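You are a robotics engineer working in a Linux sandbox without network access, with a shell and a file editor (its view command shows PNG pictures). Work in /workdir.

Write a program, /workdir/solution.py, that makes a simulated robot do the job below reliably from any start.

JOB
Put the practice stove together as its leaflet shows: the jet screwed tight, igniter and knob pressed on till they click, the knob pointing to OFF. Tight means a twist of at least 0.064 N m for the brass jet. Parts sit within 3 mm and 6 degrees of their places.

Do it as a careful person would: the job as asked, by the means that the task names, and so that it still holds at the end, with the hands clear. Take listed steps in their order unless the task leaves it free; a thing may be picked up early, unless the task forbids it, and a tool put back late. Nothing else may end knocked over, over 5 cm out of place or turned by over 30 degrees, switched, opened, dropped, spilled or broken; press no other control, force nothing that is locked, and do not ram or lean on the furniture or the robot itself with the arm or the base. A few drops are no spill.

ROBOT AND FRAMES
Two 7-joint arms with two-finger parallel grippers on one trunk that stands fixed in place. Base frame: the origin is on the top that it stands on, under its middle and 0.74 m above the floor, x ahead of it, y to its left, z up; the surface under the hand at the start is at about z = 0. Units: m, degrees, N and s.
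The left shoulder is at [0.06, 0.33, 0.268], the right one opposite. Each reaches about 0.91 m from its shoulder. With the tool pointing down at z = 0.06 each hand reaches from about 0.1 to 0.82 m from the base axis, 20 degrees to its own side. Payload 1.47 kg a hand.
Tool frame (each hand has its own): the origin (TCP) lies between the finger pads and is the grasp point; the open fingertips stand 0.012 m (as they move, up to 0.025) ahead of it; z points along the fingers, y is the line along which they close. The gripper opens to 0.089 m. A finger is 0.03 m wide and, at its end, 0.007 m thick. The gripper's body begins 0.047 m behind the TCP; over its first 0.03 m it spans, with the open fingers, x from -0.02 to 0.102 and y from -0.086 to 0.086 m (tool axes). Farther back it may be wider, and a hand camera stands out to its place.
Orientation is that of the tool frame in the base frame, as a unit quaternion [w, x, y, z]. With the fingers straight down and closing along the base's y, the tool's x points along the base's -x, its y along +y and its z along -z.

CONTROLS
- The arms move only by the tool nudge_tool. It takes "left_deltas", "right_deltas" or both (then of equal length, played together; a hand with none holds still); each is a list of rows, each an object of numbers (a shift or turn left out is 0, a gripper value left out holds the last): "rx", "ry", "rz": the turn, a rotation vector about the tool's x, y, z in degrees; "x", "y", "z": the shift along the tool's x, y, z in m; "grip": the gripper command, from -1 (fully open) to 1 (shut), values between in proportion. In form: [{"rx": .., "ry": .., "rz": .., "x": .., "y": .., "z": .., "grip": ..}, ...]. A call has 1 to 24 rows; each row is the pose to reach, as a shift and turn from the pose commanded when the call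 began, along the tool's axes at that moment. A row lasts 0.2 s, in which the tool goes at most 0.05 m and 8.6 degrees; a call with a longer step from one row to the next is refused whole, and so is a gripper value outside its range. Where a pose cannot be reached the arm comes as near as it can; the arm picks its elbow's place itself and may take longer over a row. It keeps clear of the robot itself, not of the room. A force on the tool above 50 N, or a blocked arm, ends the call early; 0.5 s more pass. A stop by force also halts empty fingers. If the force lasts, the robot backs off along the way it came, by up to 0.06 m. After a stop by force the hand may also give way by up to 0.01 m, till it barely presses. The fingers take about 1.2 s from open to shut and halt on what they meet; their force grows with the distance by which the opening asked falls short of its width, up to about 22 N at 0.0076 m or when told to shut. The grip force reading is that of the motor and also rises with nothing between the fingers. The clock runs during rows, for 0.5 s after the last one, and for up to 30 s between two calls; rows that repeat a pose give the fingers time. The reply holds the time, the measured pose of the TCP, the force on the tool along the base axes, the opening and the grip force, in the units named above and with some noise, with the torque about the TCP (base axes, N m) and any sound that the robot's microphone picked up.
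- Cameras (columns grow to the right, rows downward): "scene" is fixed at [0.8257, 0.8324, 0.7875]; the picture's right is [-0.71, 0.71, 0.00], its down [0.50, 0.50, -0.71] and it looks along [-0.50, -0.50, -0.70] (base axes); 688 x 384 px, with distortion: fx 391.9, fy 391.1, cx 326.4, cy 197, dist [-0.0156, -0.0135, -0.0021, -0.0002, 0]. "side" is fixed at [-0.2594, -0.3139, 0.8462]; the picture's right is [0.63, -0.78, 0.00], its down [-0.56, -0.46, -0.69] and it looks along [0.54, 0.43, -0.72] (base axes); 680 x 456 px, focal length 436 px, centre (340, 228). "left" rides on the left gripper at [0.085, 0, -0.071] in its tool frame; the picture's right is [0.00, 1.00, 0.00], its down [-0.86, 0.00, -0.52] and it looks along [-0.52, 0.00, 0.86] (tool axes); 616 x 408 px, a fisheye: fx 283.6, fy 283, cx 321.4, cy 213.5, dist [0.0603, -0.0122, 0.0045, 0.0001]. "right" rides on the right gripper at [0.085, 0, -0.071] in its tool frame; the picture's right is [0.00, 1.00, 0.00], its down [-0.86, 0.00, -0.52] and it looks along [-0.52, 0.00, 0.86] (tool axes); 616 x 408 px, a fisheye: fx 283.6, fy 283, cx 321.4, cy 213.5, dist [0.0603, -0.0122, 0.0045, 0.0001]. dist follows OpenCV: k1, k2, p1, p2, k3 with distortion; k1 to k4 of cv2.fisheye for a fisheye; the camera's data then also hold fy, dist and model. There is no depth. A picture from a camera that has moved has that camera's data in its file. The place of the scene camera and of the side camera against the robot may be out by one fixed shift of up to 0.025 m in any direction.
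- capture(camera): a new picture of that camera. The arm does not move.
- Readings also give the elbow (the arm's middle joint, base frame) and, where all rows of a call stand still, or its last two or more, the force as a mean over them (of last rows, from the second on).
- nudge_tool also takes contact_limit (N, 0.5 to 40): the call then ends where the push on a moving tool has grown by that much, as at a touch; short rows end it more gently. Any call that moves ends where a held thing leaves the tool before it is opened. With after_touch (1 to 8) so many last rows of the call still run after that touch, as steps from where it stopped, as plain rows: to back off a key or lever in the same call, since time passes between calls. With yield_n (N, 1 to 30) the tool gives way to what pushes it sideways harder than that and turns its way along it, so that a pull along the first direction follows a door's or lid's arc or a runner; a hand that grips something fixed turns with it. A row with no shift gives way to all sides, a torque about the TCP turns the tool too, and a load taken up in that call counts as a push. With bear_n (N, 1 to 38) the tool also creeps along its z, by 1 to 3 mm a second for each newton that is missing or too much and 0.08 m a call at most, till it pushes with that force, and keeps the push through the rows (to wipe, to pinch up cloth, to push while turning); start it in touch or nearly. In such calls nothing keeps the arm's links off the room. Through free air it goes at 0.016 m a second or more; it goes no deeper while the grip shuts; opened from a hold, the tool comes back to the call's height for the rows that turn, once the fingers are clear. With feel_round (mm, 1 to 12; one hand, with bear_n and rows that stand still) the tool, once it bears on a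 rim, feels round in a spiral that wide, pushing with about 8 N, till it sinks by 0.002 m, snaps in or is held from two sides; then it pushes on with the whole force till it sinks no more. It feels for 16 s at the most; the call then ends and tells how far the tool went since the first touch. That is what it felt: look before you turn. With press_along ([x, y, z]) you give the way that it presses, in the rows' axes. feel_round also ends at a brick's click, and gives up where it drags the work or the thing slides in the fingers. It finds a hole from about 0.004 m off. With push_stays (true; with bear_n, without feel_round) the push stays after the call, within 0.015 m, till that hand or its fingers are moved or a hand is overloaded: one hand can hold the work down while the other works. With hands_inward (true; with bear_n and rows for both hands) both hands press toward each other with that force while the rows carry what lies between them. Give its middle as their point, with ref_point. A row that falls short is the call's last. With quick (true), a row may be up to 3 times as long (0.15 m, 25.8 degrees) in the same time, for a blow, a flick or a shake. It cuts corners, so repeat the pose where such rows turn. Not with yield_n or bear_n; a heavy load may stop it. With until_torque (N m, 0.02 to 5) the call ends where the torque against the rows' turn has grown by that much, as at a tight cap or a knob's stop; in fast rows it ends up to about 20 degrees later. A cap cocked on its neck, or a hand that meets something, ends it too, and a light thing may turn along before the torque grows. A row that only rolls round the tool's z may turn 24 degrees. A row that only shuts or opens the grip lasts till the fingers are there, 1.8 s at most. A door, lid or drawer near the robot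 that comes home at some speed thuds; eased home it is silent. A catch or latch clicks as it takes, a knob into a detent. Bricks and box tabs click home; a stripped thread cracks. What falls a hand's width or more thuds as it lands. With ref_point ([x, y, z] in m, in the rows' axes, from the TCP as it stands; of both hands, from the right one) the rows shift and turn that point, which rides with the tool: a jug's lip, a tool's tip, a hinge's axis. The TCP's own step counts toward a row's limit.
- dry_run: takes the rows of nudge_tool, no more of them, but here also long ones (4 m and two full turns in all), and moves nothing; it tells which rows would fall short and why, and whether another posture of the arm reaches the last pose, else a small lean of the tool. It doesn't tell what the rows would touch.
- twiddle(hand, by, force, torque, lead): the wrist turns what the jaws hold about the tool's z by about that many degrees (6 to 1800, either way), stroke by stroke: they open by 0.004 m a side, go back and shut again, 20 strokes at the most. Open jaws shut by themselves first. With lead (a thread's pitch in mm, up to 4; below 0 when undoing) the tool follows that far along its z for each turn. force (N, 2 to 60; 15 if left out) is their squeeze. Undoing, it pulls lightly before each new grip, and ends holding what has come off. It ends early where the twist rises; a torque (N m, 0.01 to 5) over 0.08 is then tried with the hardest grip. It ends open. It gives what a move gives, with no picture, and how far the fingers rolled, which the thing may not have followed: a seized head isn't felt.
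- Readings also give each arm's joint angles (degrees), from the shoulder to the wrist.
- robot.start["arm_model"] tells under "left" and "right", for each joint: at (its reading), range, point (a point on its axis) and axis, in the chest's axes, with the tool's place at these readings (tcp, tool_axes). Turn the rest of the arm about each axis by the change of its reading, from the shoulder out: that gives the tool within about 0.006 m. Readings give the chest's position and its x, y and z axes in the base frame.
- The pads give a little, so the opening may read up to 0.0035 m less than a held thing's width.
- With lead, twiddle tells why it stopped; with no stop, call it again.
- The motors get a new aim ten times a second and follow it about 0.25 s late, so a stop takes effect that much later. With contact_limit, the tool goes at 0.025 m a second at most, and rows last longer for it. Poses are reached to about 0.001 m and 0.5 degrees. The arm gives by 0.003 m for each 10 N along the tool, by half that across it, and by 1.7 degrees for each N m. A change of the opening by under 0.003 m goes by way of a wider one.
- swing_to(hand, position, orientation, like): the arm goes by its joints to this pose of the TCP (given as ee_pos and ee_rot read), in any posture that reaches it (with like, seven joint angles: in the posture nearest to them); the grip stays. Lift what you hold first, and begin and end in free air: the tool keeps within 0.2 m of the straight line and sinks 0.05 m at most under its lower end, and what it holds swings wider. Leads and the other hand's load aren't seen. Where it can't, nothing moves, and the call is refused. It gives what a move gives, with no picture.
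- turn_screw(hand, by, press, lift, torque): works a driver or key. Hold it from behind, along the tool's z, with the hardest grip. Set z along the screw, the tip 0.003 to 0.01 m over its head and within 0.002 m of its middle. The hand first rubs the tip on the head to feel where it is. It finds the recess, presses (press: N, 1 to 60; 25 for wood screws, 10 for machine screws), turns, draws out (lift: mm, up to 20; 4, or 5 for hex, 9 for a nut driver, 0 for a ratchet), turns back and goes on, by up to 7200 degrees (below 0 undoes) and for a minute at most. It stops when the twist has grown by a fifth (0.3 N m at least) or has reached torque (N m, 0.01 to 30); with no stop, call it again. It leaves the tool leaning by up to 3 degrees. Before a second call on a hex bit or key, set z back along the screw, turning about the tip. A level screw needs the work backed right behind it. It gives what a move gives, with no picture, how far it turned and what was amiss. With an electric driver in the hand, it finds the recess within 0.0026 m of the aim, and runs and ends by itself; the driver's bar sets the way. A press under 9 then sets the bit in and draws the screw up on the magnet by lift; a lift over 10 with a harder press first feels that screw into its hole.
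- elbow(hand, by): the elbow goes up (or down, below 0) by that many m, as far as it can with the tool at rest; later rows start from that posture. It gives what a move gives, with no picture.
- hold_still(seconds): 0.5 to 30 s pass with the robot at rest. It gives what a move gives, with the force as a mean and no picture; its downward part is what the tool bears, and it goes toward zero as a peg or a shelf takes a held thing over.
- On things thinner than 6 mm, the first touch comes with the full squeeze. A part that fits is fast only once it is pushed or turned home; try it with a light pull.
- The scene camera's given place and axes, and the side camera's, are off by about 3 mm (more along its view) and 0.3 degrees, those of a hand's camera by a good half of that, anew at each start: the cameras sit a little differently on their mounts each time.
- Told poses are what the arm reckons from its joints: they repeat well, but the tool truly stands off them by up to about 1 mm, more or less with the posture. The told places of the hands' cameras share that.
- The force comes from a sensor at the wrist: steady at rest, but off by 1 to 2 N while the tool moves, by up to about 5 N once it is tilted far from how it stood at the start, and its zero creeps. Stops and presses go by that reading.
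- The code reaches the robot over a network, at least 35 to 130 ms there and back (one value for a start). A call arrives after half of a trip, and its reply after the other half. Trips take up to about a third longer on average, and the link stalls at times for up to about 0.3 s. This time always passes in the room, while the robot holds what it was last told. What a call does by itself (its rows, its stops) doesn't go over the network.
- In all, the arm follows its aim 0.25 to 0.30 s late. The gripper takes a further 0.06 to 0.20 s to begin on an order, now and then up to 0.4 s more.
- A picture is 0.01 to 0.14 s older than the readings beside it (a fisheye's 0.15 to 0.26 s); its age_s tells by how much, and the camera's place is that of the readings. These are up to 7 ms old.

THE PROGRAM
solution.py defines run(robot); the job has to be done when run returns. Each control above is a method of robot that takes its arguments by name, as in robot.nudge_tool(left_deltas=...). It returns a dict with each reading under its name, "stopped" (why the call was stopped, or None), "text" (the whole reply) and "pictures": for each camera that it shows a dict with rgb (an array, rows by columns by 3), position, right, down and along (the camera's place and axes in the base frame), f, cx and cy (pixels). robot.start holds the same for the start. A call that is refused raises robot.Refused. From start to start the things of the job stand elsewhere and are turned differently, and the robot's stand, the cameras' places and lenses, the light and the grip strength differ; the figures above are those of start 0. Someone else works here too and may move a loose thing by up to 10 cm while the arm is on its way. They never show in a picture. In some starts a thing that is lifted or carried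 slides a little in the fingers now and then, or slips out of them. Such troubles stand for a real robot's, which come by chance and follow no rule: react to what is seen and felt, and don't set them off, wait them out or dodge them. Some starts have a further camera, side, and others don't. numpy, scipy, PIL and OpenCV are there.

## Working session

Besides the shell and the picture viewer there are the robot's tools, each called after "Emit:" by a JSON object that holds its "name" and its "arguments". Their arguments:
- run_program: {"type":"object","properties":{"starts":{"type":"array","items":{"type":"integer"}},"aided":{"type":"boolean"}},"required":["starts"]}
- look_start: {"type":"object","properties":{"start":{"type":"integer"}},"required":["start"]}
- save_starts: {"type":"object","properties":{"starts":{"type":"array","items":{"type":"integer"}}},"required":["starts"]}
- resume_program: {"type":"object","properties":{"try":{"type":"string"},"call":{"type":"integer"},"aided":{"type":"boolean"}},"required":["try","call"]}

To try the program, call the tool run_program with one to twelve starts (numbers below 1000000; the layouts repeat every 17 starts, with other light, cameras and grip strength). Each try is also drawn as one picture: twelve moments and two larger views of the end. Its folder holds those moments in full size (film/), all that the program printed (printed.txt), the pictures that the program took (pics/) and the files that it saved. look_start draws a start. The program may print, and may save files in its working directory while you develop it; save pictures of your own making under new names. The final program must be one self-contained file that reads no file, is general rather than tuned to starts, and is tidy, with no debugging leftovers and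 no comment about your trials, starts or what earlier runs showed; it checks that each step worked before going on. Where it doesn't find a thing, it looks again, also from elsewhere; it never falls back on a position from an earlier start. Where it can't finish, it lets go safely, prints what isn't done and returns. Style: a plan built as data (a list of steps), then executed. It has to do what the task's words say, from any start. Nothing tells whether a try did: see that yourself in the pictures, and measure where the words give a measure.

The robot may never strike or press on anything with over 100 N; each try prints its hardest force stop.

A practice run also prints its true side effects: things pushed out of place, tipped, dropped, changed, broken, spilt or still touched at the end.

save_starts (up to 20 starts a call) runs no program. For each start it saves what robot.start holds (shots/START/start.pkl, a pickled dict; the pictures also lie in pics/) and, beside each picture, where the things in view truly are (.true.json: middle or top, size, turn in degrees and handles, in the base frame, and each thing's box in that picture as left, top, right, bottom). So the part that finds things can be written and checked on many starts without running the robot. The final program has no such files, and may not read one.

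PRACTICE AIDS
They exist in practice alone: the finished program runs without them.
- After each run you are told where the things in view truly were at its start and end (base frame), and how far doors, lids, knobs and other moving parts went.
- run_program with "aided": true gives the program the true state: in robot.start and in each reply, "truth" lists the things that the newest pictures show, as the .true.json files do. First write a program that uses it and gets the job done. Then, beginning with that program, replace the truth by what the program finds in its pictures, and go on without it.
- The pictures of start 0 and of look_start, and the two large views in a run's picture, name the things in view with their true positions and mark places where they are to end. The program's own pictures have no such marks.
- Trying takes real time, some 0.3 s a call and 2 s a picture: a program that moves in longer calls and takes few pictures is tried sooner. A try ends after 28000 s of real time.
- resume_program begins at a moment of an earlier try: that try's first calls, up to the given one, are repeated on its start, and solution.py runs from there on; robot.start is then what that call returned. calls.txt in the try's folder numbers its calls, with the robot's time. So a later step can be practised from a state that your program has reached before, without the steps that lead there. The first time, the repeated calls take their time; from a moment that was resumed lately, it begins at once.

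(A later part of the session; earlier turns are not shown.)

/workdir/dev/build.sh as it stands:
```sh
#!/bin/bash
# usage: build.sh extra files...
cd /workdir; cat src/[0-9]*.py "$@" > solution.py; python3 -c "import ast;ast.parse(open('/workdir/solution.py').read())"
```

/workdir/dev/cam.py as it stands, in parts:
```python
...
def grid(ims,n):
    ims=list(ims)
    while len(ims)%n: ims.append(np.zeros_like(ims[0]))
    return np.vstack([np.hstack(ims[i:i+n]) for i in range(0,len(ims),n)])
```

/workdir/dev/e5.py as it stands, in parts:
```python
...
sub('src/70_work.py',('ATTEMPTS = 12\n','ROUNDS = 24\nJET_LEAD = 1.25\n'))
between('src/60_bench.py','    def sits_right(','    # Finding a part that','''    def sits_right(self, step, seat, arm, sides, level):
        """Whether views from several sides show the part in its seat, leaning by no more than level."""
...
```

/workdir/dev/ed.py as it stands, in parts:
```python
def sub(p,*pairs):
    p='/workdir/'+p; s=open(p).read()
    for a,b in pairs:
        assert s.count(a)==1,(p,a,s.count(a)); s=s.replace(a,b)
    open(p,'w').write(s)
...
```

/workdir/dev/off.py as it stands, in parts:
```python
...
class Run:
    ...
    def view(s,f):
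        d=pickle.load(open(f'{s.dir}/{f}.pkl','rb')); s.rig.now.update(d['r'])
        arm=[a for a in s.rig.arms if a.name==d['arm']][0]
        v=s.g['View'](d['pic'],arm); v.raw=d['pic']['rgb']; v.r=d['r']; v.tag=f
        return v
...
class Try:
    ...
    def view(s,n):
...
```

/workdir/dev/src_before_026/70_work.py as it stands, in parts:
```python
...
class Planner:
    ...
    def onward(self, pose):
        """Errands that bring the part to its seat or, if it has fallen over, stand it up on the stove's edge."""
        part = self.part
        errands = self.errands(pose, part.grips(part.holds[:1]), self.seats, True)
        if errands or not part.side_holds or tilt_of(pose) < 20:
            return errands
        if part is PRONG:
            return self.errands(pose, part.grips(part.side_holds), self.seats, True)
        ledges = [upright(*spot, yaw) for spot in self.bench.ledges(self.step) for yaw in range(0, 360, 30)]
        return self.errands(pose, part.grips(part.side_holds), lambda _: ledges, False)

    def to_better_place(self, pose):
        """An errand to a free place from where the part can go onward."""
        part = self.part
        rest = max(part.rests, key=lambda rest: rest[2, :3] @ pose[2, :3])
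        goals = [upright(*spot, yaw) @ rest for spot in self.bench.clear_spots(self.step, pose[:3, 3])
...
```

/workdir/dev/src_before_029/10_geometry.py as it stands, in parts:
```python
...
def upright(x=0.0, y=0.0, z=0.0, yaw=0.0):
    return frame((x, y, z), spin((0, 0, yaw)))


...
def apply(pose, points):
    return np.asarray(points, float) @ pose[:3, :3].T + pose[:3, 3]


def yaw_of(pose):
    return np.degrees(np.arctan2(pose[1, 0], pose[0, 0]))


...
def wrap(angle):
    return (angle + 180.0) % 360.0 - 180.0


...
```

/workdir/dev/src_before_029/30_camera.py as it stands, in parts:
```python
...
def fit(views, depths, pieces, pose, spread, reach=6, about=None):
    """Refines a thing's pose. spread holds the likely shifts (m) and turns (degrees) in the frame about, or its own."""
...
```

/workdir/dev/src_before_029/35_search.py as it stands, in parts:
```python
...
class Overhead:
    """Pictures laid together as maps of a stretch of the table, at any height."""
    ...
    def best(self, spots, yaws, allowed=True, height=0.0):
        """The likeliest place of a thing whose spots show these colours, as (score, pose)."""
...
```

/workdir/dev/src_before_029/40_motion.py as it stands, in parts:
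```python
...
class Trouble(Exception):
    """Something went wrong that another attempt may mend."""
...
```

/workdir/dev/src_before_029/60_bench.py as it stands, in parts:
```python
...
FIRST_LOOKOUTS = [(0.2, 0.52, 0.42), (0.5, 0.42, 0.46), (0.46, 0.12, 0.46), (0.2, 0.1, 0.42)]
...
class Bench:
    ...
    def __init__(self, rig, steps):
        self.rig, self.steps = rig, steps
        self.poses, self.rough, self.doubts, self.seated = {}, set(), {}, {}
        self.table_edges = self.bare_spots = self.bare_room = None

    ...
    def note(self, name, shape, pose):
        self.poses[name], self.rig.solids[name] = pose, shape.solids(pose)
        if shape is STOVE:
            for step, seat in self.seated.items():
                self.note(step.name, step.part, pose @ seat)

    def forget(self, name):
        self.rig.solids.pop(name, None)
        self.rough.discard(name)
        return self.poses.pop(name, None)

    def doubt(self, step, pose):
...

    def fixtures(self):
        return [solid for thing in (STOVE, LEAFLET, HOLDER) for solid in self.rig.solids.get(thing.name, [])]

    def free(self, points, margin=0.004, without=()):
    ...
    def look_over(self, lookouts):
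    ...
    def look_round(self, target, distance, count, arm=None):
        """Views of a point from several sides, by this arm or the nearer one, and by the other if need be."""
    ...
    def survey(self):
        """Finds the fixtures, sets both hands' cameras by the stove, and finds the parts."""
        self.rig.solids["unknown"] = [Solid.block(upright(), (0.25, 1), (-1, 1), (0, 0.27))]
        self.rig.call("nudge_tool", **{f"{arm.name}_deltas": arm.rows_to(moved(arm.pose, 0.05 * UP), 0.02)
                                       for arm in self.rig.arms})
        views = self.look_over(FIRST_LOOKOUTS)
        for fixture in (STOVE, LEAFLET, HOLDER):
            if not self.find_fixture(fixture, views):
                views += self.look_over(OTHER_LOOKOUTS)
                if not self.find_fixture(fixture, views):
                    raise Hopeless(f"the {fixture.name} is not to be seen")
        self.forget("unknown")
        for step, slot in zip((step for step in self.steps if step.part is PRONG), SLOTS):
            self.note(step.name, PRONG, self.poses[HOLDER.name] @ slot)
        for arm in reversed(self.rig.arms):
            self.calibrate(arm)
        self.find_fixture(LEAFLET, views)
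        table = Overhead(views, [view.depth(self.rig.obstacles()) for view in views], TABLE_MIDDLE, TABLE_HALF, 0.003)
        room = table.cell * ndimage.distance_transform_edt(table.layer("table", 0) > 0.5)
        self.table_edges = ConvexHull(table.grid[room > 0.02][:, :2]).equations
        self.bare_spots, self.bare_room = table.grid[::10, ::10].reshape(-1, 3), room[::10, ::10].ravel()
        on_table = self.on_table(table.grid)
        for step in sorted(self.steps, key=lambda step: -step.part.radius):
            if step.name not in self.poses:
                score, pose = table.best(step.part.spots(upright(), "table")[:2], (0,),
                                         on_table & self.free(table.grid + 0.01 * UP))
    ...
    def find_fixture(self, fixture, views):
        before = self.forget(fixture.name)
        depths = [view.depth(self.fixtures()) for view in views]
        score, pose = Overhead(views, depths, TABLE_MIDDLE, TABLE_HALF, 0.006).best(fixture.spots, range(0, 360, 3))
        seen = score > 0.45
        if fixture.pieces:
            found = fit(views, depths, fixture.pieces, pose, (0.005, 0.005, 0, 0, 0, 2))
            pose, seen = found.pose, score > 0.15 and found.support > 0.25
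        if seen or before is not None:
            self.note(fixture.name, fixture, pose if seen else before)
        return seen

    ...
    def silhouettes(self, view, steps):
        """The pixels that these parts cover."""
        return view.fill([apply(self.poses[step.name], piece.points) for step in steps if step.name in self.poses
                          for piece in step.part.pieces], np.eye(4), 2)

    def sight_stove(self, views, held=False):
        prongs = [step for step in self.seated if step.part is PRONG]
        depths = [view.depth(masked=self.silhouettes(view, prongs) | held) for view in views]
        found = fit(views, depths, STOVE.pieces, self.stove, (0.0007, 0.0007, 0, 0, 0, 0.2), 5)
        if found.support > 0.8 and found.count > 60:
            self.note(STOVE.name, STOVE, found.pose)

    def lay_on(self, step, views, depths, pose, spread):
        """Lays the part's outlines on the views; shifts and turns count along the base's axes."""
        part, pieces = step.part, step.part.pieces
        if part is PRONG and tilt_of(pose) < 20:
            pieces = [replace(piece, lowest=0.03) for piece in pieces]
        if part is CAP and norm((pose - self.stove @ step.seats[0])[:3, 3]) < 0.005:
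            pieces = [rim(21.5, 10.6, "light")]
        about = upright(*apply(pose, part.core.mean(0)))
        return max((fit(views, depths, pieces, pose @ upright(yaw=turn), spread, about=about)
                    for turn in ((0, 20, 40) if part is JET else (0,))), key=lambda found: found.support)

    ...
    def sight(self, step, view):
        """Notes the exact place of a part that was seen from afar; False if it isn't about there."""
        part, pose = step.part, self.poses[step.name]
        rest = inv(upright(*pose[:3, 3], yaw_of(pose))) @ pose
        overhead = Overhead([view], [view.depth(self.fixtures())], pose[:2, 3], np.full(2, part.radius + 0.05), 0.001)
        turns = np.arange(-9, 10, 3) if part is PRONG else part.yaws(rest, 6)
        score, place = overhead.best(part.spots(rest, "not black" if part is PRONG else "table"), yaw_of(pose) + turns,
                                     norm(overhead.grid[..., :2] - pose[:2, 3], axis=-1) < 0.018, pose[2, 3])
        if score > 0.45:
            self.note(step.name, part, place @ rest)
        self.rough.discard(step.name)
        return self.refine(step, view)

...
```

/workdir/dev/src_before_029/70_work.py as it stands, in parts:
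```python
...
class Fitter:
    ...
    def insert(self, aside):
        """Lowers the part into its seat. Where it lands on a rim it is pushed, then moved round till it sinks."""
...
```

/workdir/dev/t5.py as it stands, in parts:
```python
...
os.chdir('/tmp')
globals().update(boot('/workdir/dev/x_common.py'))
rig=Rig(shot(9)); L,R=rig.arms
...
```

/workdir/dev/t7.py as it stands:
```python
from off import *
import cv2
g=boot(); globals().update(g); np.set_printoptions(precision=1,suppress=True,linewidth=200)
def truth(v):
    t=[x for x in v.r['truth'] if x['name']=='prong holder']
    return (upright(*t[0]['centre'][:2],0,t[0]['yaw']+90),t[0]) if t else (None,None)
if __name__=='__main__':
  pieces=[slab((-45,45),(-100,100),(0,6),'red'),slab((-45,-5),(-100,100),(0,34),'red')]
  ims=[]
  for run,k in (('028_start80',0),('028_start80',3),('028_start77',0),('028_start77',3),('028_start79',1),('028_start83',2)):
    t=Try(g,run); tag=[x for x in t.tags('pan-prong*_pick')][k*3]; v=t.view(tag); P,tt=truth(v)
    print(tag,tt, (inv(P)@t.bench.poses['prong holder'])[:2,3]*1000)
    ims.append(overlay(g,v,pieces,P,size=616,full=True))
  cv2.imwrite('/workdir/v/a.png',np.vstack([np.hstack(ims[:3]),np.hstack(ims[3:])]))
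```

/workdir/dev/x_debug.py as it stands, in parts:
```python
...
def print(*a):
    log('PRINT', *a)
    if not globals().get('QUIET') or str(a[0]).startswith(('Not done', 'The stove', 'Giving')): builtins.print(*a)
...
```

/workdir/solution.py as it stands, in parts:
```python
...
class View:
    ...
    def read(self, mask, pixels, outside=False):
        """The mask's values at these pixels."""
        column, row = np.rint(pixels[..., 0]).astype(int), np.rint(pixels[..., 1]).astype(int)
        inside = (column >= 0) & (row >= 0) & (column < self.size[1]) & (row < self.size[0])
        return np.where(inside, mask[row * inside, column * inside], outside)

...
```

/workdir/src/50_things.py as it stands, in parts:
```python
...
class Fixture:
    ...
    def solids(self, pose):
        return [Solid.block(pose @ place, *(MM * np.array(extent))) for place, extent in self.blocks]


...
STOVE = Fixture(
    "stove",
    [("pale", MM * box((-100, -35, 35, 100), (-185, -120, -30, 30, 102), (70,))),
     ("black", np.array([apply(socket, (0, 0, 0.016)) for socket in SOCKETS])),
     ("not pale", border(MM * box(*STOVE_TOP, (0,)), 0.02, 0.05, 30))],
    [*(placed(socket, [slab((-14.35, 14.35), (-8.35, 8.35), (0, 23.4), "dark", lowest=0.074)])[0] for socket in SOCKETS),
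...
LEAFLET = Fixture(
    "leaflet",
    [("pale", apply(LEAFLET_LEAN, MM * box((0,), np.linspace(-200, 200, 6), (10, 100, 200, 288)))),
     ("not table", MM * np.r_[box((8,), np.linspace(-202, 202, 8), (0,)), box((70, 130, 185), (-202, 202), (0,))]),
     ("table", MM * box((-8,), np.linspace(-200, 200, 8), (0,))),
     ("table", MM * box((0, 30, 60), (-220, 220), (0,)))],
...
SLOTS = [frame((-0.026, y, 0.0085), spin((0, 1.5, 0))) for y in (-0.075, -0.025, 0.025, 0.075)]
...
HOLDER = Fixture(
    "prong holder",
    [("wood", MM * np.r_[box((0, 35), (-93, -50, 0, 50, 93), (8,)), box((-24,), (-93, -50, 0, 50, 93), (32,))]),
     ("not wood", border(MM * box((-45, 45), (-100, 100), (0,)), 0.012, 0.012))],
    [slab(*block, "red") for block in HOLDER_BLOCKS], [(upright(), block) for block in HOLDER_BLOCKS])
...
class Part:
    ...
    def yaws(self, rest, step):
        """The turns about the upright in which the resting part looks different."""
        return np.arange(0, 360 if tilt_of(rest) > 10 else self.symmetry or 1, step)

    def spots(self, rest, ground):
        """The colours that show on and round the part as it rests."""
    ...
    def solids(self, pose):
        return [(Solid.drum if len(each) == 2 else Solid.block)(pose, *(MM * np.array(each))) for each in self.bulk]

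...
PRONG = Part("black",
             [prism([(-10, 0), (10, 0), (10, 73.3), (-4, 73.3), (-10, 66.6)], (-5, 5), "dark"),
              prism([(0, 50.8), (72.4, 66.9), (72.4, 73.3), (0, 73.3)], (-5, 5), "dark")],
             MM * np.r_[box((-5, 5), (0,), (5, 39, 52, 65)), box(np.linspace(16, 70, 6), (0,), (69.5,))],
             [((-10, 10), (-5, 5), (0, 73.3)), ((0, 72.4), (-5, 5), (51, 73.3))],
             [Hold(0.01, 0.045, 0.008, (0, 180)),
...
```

```bash
cd /workdir/dev; cat > /tmp/e.py <<'EOF'
import sys; sys.path.insert(0,'/workdir/dev')
from ed import *
sub('src/60_bench.py',
("""                self.note(step.name, step.part, pose @ seat)

""","""                self.note(step.name, step.part, pose @ seat)
        if shape is HOLDER:
            for step, slot in zip(self.prongs, SLOTS):
                if step.name in self.rough:
                    self.note(step.name, PRONG, pose @ slot)

"""),
("""        self.rig, self.steps = rig, steps
""","""        self.rig, self.steps, self.prongs = rig, steps, [step for step in steps if step.part is PRONG]
"""),
("""    def fixtures(self):
        return [solid for thing in (STOVE, LEAFLET, HOLDER) for solid in self.rig.solids.get(thing.name, [])]
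""","""    def fixtures(self, which=(STOVE, LEAFLET, HOLDER)):
        return [solid for fixture in which for solid in self.rig.solids.get(fixture.name, [])]
"""),
("""        views = self.look_over(FIRST_LOOKOUTS)
        for fixture""","""        views, self.rough = self.look_over(FIRST_LOOKOUTS), {step.name for step in self.prongs}
        for fixture"""),
("""        for step, slot in zip((step for step in self.steps if step.part is PRONG), SLOTS):
            self.note(step.name, PRONG, self.poses[HOLDER.name] @ slot)
""",""),
("""        self.find_fixture(LEAFLET, views)
""","""        for fixture in (LEAFLET, HOLDER):
            self.find_fixture(fixture, views)
"""),
("""        seen = score > 0.45
        if fixture.pieces:
            found = fit(views, depths, fixture.pieces, pose, (0.005, 0.005, 0, 0, 0, 2))
            pose, seen = found.pose, score > 0.15 and found.support > 0.25
        if seen or before is not None:
            self.note(fixture.name, fixture, pose if seen else before)
""","""        found = fit(views, depths, fixture.pieces, pose, (0.005, 0.005, 0, 0, 0, 2))
        seen = score * found.support > 0.05
        if seen or before is not None:
            self.note(fixture.name, fixture, found.pose if seen else before)
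"""),
("""        prongs = [step for step in self.seated if step.part is PRONG]
""","""        prongs = [step for step in self.prongs if step in self.seated]
"""),
("""    def lay_on(self""","""    def sight_holder(self, view):
        pose = self.poses[HOLDER.name]
        depth = view.depth(self.fixtures((STOVE, LEAFLET)), self.silhouettes(view, self.prongs))
        found = fit([view], [depth], HOLDER.pieces, pose, (0.004, 0.004, 0, 0, 0, 2), 10)
        if found.support > 0.7 and found.count > 100:
            self.note(HOLDER.name, HOLDER, found.pose)
        else:
            self.find_fixture(HOLDER, self.look_round(pose[:3, 3], 0.33, 3))

    def lay_on(self"""),
("""        rest = inv(upright(*pose[:3, 3], yaw_of(pose))) @ pose
        overhead = Overhead([view], [view.depth(self.fixtures())], pose[:2, 3], np.full(2, part.radius + 0.05), 0.001)
        turns = np.arange(-9, 10, 3) if part is PRONG else part.yaws(rest, 6)
        score, place = overhead.best(part.spots(rest, "not black" if part is PRONG else "table"), yaw_of(pose) + turns,
                                     norm(overhead.grid[..., :2] - pose[:2, 3], axis=-1) < 0.018, pose[2, 3])
        if score > 0.45:
            self.note(step.name, part, place @ rest)
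""","""        if part is PRONG:
            self.sight_holder(view)
        else:
            overhead = Overhead([view], [view.depth(self.fixtures())], pose[:2, 3], [part.radius + 0.05] * 2, 0.001)
            score, place = overhead.best(part.spots(upright(), "table"), part.yaws(upright(), 6),
                                         norm(overhead.grid[..., :2] - pose[:2, 3], axis=-1) < 0.018)
            if score > 0.45:
                self.note(step.name, part, place)
"""),
)
EOF
python3 /tmp/e.py
cat > t10.py <<'EOF'
from t7 import *
from multiprocessing import Pool
def job(run):
    t=Try(g,run); out=[]
    for k in (1,2,3,4):
        tags=t.tags(f'pan-prong-{k}_pick')
        if not tags: continue
        v=t.view(tags[0]); b=t.bench; step=t.steps[f'pan prong {k}']
        pr=[x for x in v.r.get('truth') or [] if x['name']=='pan prong']
        if not pr or b.poses[step.name][2,3]>0.02: continue
        b.rough={s.name for s in b.prongs[k-1:]}
        def fail(*a): raise Trouble('look round')
        b.look_round=fail
        def err():
            est=b.poses[step.name]; tp=min(pr,key=lambda x:norm(np.array(x['centre'])-apply(est,PRONG.middle)))
            return '%s %.1f'%((apply(inv(est),tp['centre'])-PRONG.middle)*1000,wrap(tp['yaw']+180-yaw_of(est)))
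        try:
            b.sight_holder(v); e1=err(); ok=b.sight(step,v); e2=err()
            v2=t.view(tags[1]); 
            out.append(f'{run} {k} holder {e1} refined {ok} {e2}')
        except Trouble as e: out.append(f'{run} {k} {e}')
    return out
runs=[os.path.basename(d) for d in sorted(glob.glob('/workdir/runs/02[38]_*'))]
with Pool(2) as p:
    for o in p.imap(job,runs): print('\n'.join(o),flush=True)
EOF
OMP_NUM_THREADS=1 timeout 570 python3 t10.py
```

```text
023_start56 1 holder [ 1.8 -1.5 -0.3] -0.6 refined True [ 0.8 -1.7 -0.3] -0.7
023_start56 2 holder [ 1.7 -1.5 -0.3] -0.6 refined True [ 0.7 -1.6 -0.3] -0.5
023_start56 3 holder [ 2.  -0.9 -0.3] -0.4 refined True [ 0.9 -1.  -0.3] -0.4
023_start56 4 holder [ 1.3 -1.1 -0.3] -0.2 refined True [ 0.1 -1.  -0.3] -0.3
023_start57 1 holder [-0.   0.7 -0.3] 0.1 refined True [-0.3  0.7 -0.3] 0.1
023_start57 2 holder [-0.2  0.1 -0.3] 0.4 refined True [-0.7  0.2 -0.3] 0.4
023_start57 3 holder [ 0.5  0.8 -0.3] -0.6 refined True [ 0.9  0.9 -0.3] -0.6
023_start57 4 holder [-0.1 -0.2 -0.3] -2.6 refined True [ 0.1  1.2 -0.3] -0.7
023_start58 1 holder [ 0.   1.5 -0.3] 0.1 refined True [-0.5  1.1 -0.3] 0.1
023_start58 2 holder [ 0.   1.7 -0.3] 0.2 refined True [-0.4  1.4 -0.3] 0.2
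023_start58 3 holder [ 0.   1.8 -0.3] 0.4 refined True [-0.5  1.5 -0.3] 0.5
023_start58 4 holder [-0.3  0.6 -0.3] 0.5 refined True [-0.9  0.6 -0.3] 0.4
023_start59 1 holder [-0.5 -0.  -0.3] -0.4 refined True [-0.7 -0.3 -0.3] -0.3
023_start59 2 holder [-0.1 -0.6 -0.3] -0.3 refined True [-0.5 -0.7 -0.3] -0.3
023_start59 3 holder [-0.5 -0.5 -0.3] -0.1 refined True [-0.9 -0.7 -0.3] -0.1
023_start59 4 holder [ 0.4 -1.  -0.3] -0.0 refined True [ 0.8 -0.6 -0.3] 0.1
023_start63 1 holder [-1.1  0.3 -0.3] -0.1 refined True [-1.3  0.  -0.4] -0.1
023_start63 2 holder [-1.  -0.  -0.3] -0.0 refined True [-1.4 -0.1 -0.4] -0.1
023_start63 3 holder [-1.  -0.4 -0.3] 0.2 refined True [-1.5 -0.5 -0.4] 0.2
023_start63 4 holder [-0.5 -0.6 -0.3] 0.4 refined True [-0.1 -0.5 -0.3] 0.5
023_start64 1 holder [-0.3  0.  -0.3] -0.8 refined True [-0.5 -0.1 -0.3] -0.7
023_start64 2 holder [ 0.1  0.2 -0.3] -0.3 refined True [-0.6  0.3 -0.3] -0.3
023_start64 3 holder [ 0.   0.1 -0.3] -0.2 refined True [-0.5  0.3 -0.3] -0.1
023_start64 4 holder [-0.9 -0.9 -0.3] -0.3 refined True [-1.4 -0.5 -0.4] -0.2
023_start65 1 holder [ 0.4  2.5 -0.3] 0.3 refined True [ 0.2  2.3 -0.3] 0.4
023_start65 2 holder [ 0.   1.6 -0.3] 0.5 refined True [-0.2  1.4 -0.3] 0.6
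023_start65 3 holder [-0.   1.  -0.3] 0.6 refined True [-0.2  1.1 -0.3] 0.7
023_start65 4 holder [-0.5  1.1 -0.3] -0.0 refined True [-1.4  1.1 -0.4] -0.0
023_start67 1 holder [ 0.7  0.7 -0.3] -0.6 refined True [ 0.2  0.5 -0.3] -0.5
023_start67 2 holder [ 1.5 -0.1 -0.3] -0.4 refined True [ 0.9 -0.2 -0.3] -0.3
023_start67 3 holder [ 1.2 -0.4 -0.3] -0.2 refined True [ 0.5 -0.5 -0.3] -0.1
023_start67 4 holder [ 0.3 -0.  -0.3] -0.1 refined True [-0.3  0.1 -0.3] -0.2
028_start76 1 holder [-0.7  0.3 -0.3] -0.5 refined True [-1.1 -0.  -0.4] -0.5
028_start76 2 holder [-0.5 -0.2 -0.3] -0.4 refined True [-1.  -0.4 -0.3] -0.4
028_start76 3 holder [-0.7  0.1 -0.3] -0.3 refined True [-1.3 -0.1 -0.4] -0.3
028_start76 4 holder [-0.4 -0.7 -0.3] -0.2 refined True [-0.4 -0.6 -0.3] -0.2
028_start77 1 holder [-0.4 -0.1 -0.3] -0.6 refined True [-0.8 -0.3 -0.3] -0.6
028_start77 2 holder [-0.2 -0.1 -0.3] -0.4 refined True [-0.8 -0.2 -0.3] -0.3
028_start77 3 holder [ 0.6  0.  -0.3] -0.3 refined True [ 0.1  0.1 -0.3] -0.4
028_start77 4 holder [-0.5  0.4 -0.3] 0.1 refined True [-0.9  0.5 -0.3] 0.0
028_start78 1 holder [-0.4 -0.1 -0.3] 0.1 refined True [-0.7 -0.5 -0.3] 0.1
028_start78 2 holder [-0.2 -0.4 -0.3] 0.2 refined True [-0.5 -0.6 -0.3] 0.2
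028_start78 3 holder [-0.2 -0.6 -0.3] 0.3 refined True [-0.5 -0.7 -0.3] 0.4
028_start78 4 holder [-0.2 -0.8 -0.3] 0.3 refined True [-0.6 -0.9 -0.3] 0.5
028_start79 1 holder [ 0.8  0.  -0.3] 0.4 refined True [ 0.4 -0.2 -0.3] 0.5
028_start79 2 holder [ 1.4  0.2 -0.3] -0.5 refined True [ 0.9  0.2 -0.3] -0.5
028_start79 3 holder [ 0.7  0.3 -0.3] -0.4 refined True [-0.   0.3 -0.3] -0.4
028_start79 4 holder [ 0.5  0.7 -0.3] -0.3 refined True [ 0.2  0.8 -0.3] -0.2
028_start80 1 holder [ 0.9 -0.7 -0.3] -0.4 refined True [ 0.4 -0.7 -0.3] -0.3
028_start80 2 holder [ 0.7 -1.1 -0.3] -0.3 refined True [ 0.1 -1.  -0.3] -0.2
028_start80 3 holder [ 1.1 -0.5 -0.3] -0.2 refined True [ 0.5 -0.3 -0.3] -0.1
028_start80 4 holder [ 1.5 -0.3 -0.3] -0.2 refined True [ 1.3 -0.2 -0.3] -0.1
028_start81 1 holder [ 1.  -0.7 -0.3] -0.8 refined True [ 0.7 -0.6 -0.3] -0.7
028_start81 2 holder [ 0.2 -0.6 -0.3] -0.6 refined True [-0.1 -0.5 -0.3] -0.6
028_start81 3 holder [ 0.6 -0.3 -0.3] -0.4 refined True [ 0.2 -0.1 -0.3] -0.4
028_start81 4 holder [ 0.7  0.5 -0.3] -0.4 refined True [ 0.6  0.6 -0.3] -0.3
028_start82 1 holder [-0.1 -0.8 -0.3] -0.1 refined True [-0.5 -1.2 -0.3] 0.0
028_start82 2 holder [-0.4 -0.7 -0.3] 0.1 refined True [-0.8 -1.  -0.3] 0.2
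028_start82 3 holder [-0.6 -1.3 -0.3] -0.7 refined True [-1.2 -1.6 -0.4] -0.6
028_start82 4 holder [-0.1 -1.7 -0.3] -0.6 refined True [-0.7 -1.8 -0.3] -0.6
028_start83 1 holder [ 0.1  0.2 -0.3] 0.2 refined True [-0.3  0.  -0.3] 0.3
028_start83 2 holder [ 0.3  0.  -0.3] 0.3 refined True [-0.2  0.  -0.3] 0.2
028_start83 3 holder [ 0.3 -0.2 -0.3] 0.3 refined True [-0.3 -0.1 -0.3] 0.4
028_start83 4 holder [ 1.4 -0.9 -0.3] 0.3 refined True [ 0.6 -0.6 -0.3] 0.4
```

```bash
cd /workdir; dev/build.sh; awk 'length>120{print FILENAME":"FNR": "length": "$0}' src/*.py; python3 -m pyflakes solution.py 2>&1 | head; python3 - <<'EOF'
import ast,re,collections
s=open('/workdir/solution.py').read(); t=ast.parse(s)
names=set()
for n in ast.walk(t):
    if isinstance(n,(ast.FunctionDef,ast.ClassDef)): names.add(n.name)
    if isinstance(n,ast.Name) and isinstance(n.ctx,ast.Store): names.add(n.id)
    if isinstance(n,ast.Attribute) and isinstance(n.ctx,ast.Store): names.add(n.attr)
    if isinstance(n,ast.arg): names.add(n.arg)
    if isinstance(n,ast.alias): names.add(n.asname or n.name)
c=collections.Counter(re.findall(r'\w+',s))
print([n for n in sorted(names) if c[n]<2])
EOF
grep -l -E "Traceback" runs/*/log.txt; grep -n "#" solution.py | cut -c1-170; grep -n -i -E "start[0-9 ]|trial|earlier|tried|debug" solution.py | cut -c1-150
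```

```text
src/20_kinematics.py:133: 123:             lean, bend = (np.interp(norm(offset[:2]), (0.15, 0.4, 0.7), ends) for ends in ((-45, -10, 50), (165, 135, 55)))
src/30_camera.py:257: 121:     return (scaled * spread)[:-1], fitting.sum() / max(len(fitting), 1), len(fitting), (keys.sum() + 1) / (len(keys) + 2)
src/35_search.py:21: 123:                 votes[colour] += weight * cv2.remap(view.colour(colour).astype(np.float32), pixels, None, cv2.INTER_LINEAR)
src/35_search.py:41: 121:                     part = layers[colour, level][max(row, 0):max(rows + row, 0), max(column, 0):max(columns + column, 0)]
src/40_motion.py:152: 124:                between(centres[:, FIRST_OUTER:], radii[FIRST_OUTER:], centres[:, LOWER_ARM], radii[LOWER_ARM]) - ARM_MARGIN,
src/50_things.py:58: 121:     [*(placed(socket, [slab((-14.35, 14.35), (-8.35, 8.35), (0, 23.4), "dark", lowest=0.074)])[0] for socket in SOCKETS),
src/50_things.py:185: 121:                 if all((solid.distance(HAND_BALLS[:, :3]) > HAND_BALLS[:, 3]).all() for solid in self.solids(inv(grip)))]
src/50_things.py:205: 121:                  [rim(88.5, 13.2, "any"), rim(86.3, 13.2, "dark"), rim(65.8, 3.1, "dark"), turned((86, 0), solid=False)],
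src/50_things.py:206: 122:                  MM * lathe((72, 5), (83, 10), count=16), [(88.5, 13.2)], [Hold(0.003, 0.006, 0.087, ACROSS)], bore=0.066)
src/50_things.py:216: 124:                   MM * lathe((34, 13), (42, 13), count=12), [(45.8, 17.2)], [Hold(0.019, 0.009, 0.0365, ACROSS)], bore=0.03)
src/50_things.py:221: 123:              MM * lathe((16, 12), (16, 19), count=10), [(19.8, 22)], [Hold(0.04, 0.014), Hold(0.04, 0.012, turns=(0, 15))],
src/50_things.py:242: 122:              prism([(-17.7, 6), (17.7, 6), (17.7, 24.4), (15.5, 26.9), (-15.5, 26.9), (-17.7, 24.4)], (-5.9, 5.9), "red"),
src/60_bench.py:238: 123:         found = self.lay_on(step, views, depths, self.stove @ seat, (0.002, 0.002, 0.002, 3, 3, 3 if part.symmetry else 0))
src/60_bench.py:261: 121:                 score, place = overhead.best(part.spots(rest, ground), part.yaws(rest, 2000 * cell + 3), allowed, height)
src/60_bench.py:284: 125:         guesses = self.guesses(step, views, place[:2], np.full(2, part.radius + 0.045), min(0.001 + part.radius / 50, 0.003))
src/60_bench.py:293: 123:                     found.append((merit * min(1, 0.5 + each.key_support) + bonus - 0.1 * (tilt_of(each.pose) > 130), each))
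src/70_work.py:10: 121:     The fingers come with this opening. planned is the tool's pose in the part's frame, grip the same as it turns out."""
src/70_work.py:81: 121:             turns = [upright(yaw=bearing - np.degrees(np.arctan2(grip[1, 3], grip[0, 3]))) for bearing in (90, 180, 270)]
python3.13: No module named pyflakes
['project', 'run']
12:# ---------------------------------------------------------------- geometry
87:# ---------------------------------------------------------------- the arms' shape and reach
92:# Balls round the right arm as it stands straight up: link, x, y, z from the shoulder, radius. The left mirrors it.
103:# Balls round the gripper's body and its camera: x, y, z in the tool frame, radius.
238:# ---------------------------------------------------------------- pictures
243:# Which pixels may belong to a material, from their lightness and their shares of red and of blue against green.
255:# Weights of red, green and blue that make a thing stand out against what lies round it.
413:# ---------------------------------------------------------------- fitting shapes to pictures
509:# ---------------------------------------------------------------- searching pictures
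589:# ---------------------------------------------------------------- moving the arms
916:# ---------------------------------------------------------------- the things (shapes in mm)
964:# The stove's frame lies under the burner's middle; x runs from the spindle toward the OFF mark.
978:# The leaflet's frame lies under the middle of its lower edge; it leans back along x.
990:# Spots near the edge of the stove's top, where a level hand can stand a part up.
993:# The holder's x runs along the prongs' arms.
1164:# ---------------------------------------------------------------- keeping track of the things
1167:# Where each hand's camera looks straight down from: x, y toward the hand's own side, height.
1247:    # Taking pictures
1275:    # The first look at everything
1332:    # Measuring things whose place is about known
1408:    # Finding a part that may lie anywhere and any way up
1495:# ---------------------------------------------------------------- choosing how to move a part
1620:# ---------------------------------------------------------------- moving a part
1857:# ---------------------------------------------------------------- the plan
479:        def misses(trial):
480:            return np.concatenate([((view.pixels(apply(pose, points)) - edge) * normals).sum(1) + trial[-1] * spread[-1]
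482:                                   in zip(views, seen_as(trial * spread), samples)])
785:            seed = start + share * (goal - start)
838:            start = self.posture
844:                posture = start + share * (node - start)
1525:        """A posture counts as worse if it is far off, has been tried in vain, or hides the part from the camera."""
1526:        tried = [each.posture for each in self.failed if each.arm is arm and each.to_seat == to_seat
1528:        if len(tried) > 1:
1533:                + 1.5 * any(np.abs(posture - earlier).max() < 40 for earlier in tried))
1625:JET_START = 0.0035
1847:    arm.settle(moved(seated, JET_START * UP))
```

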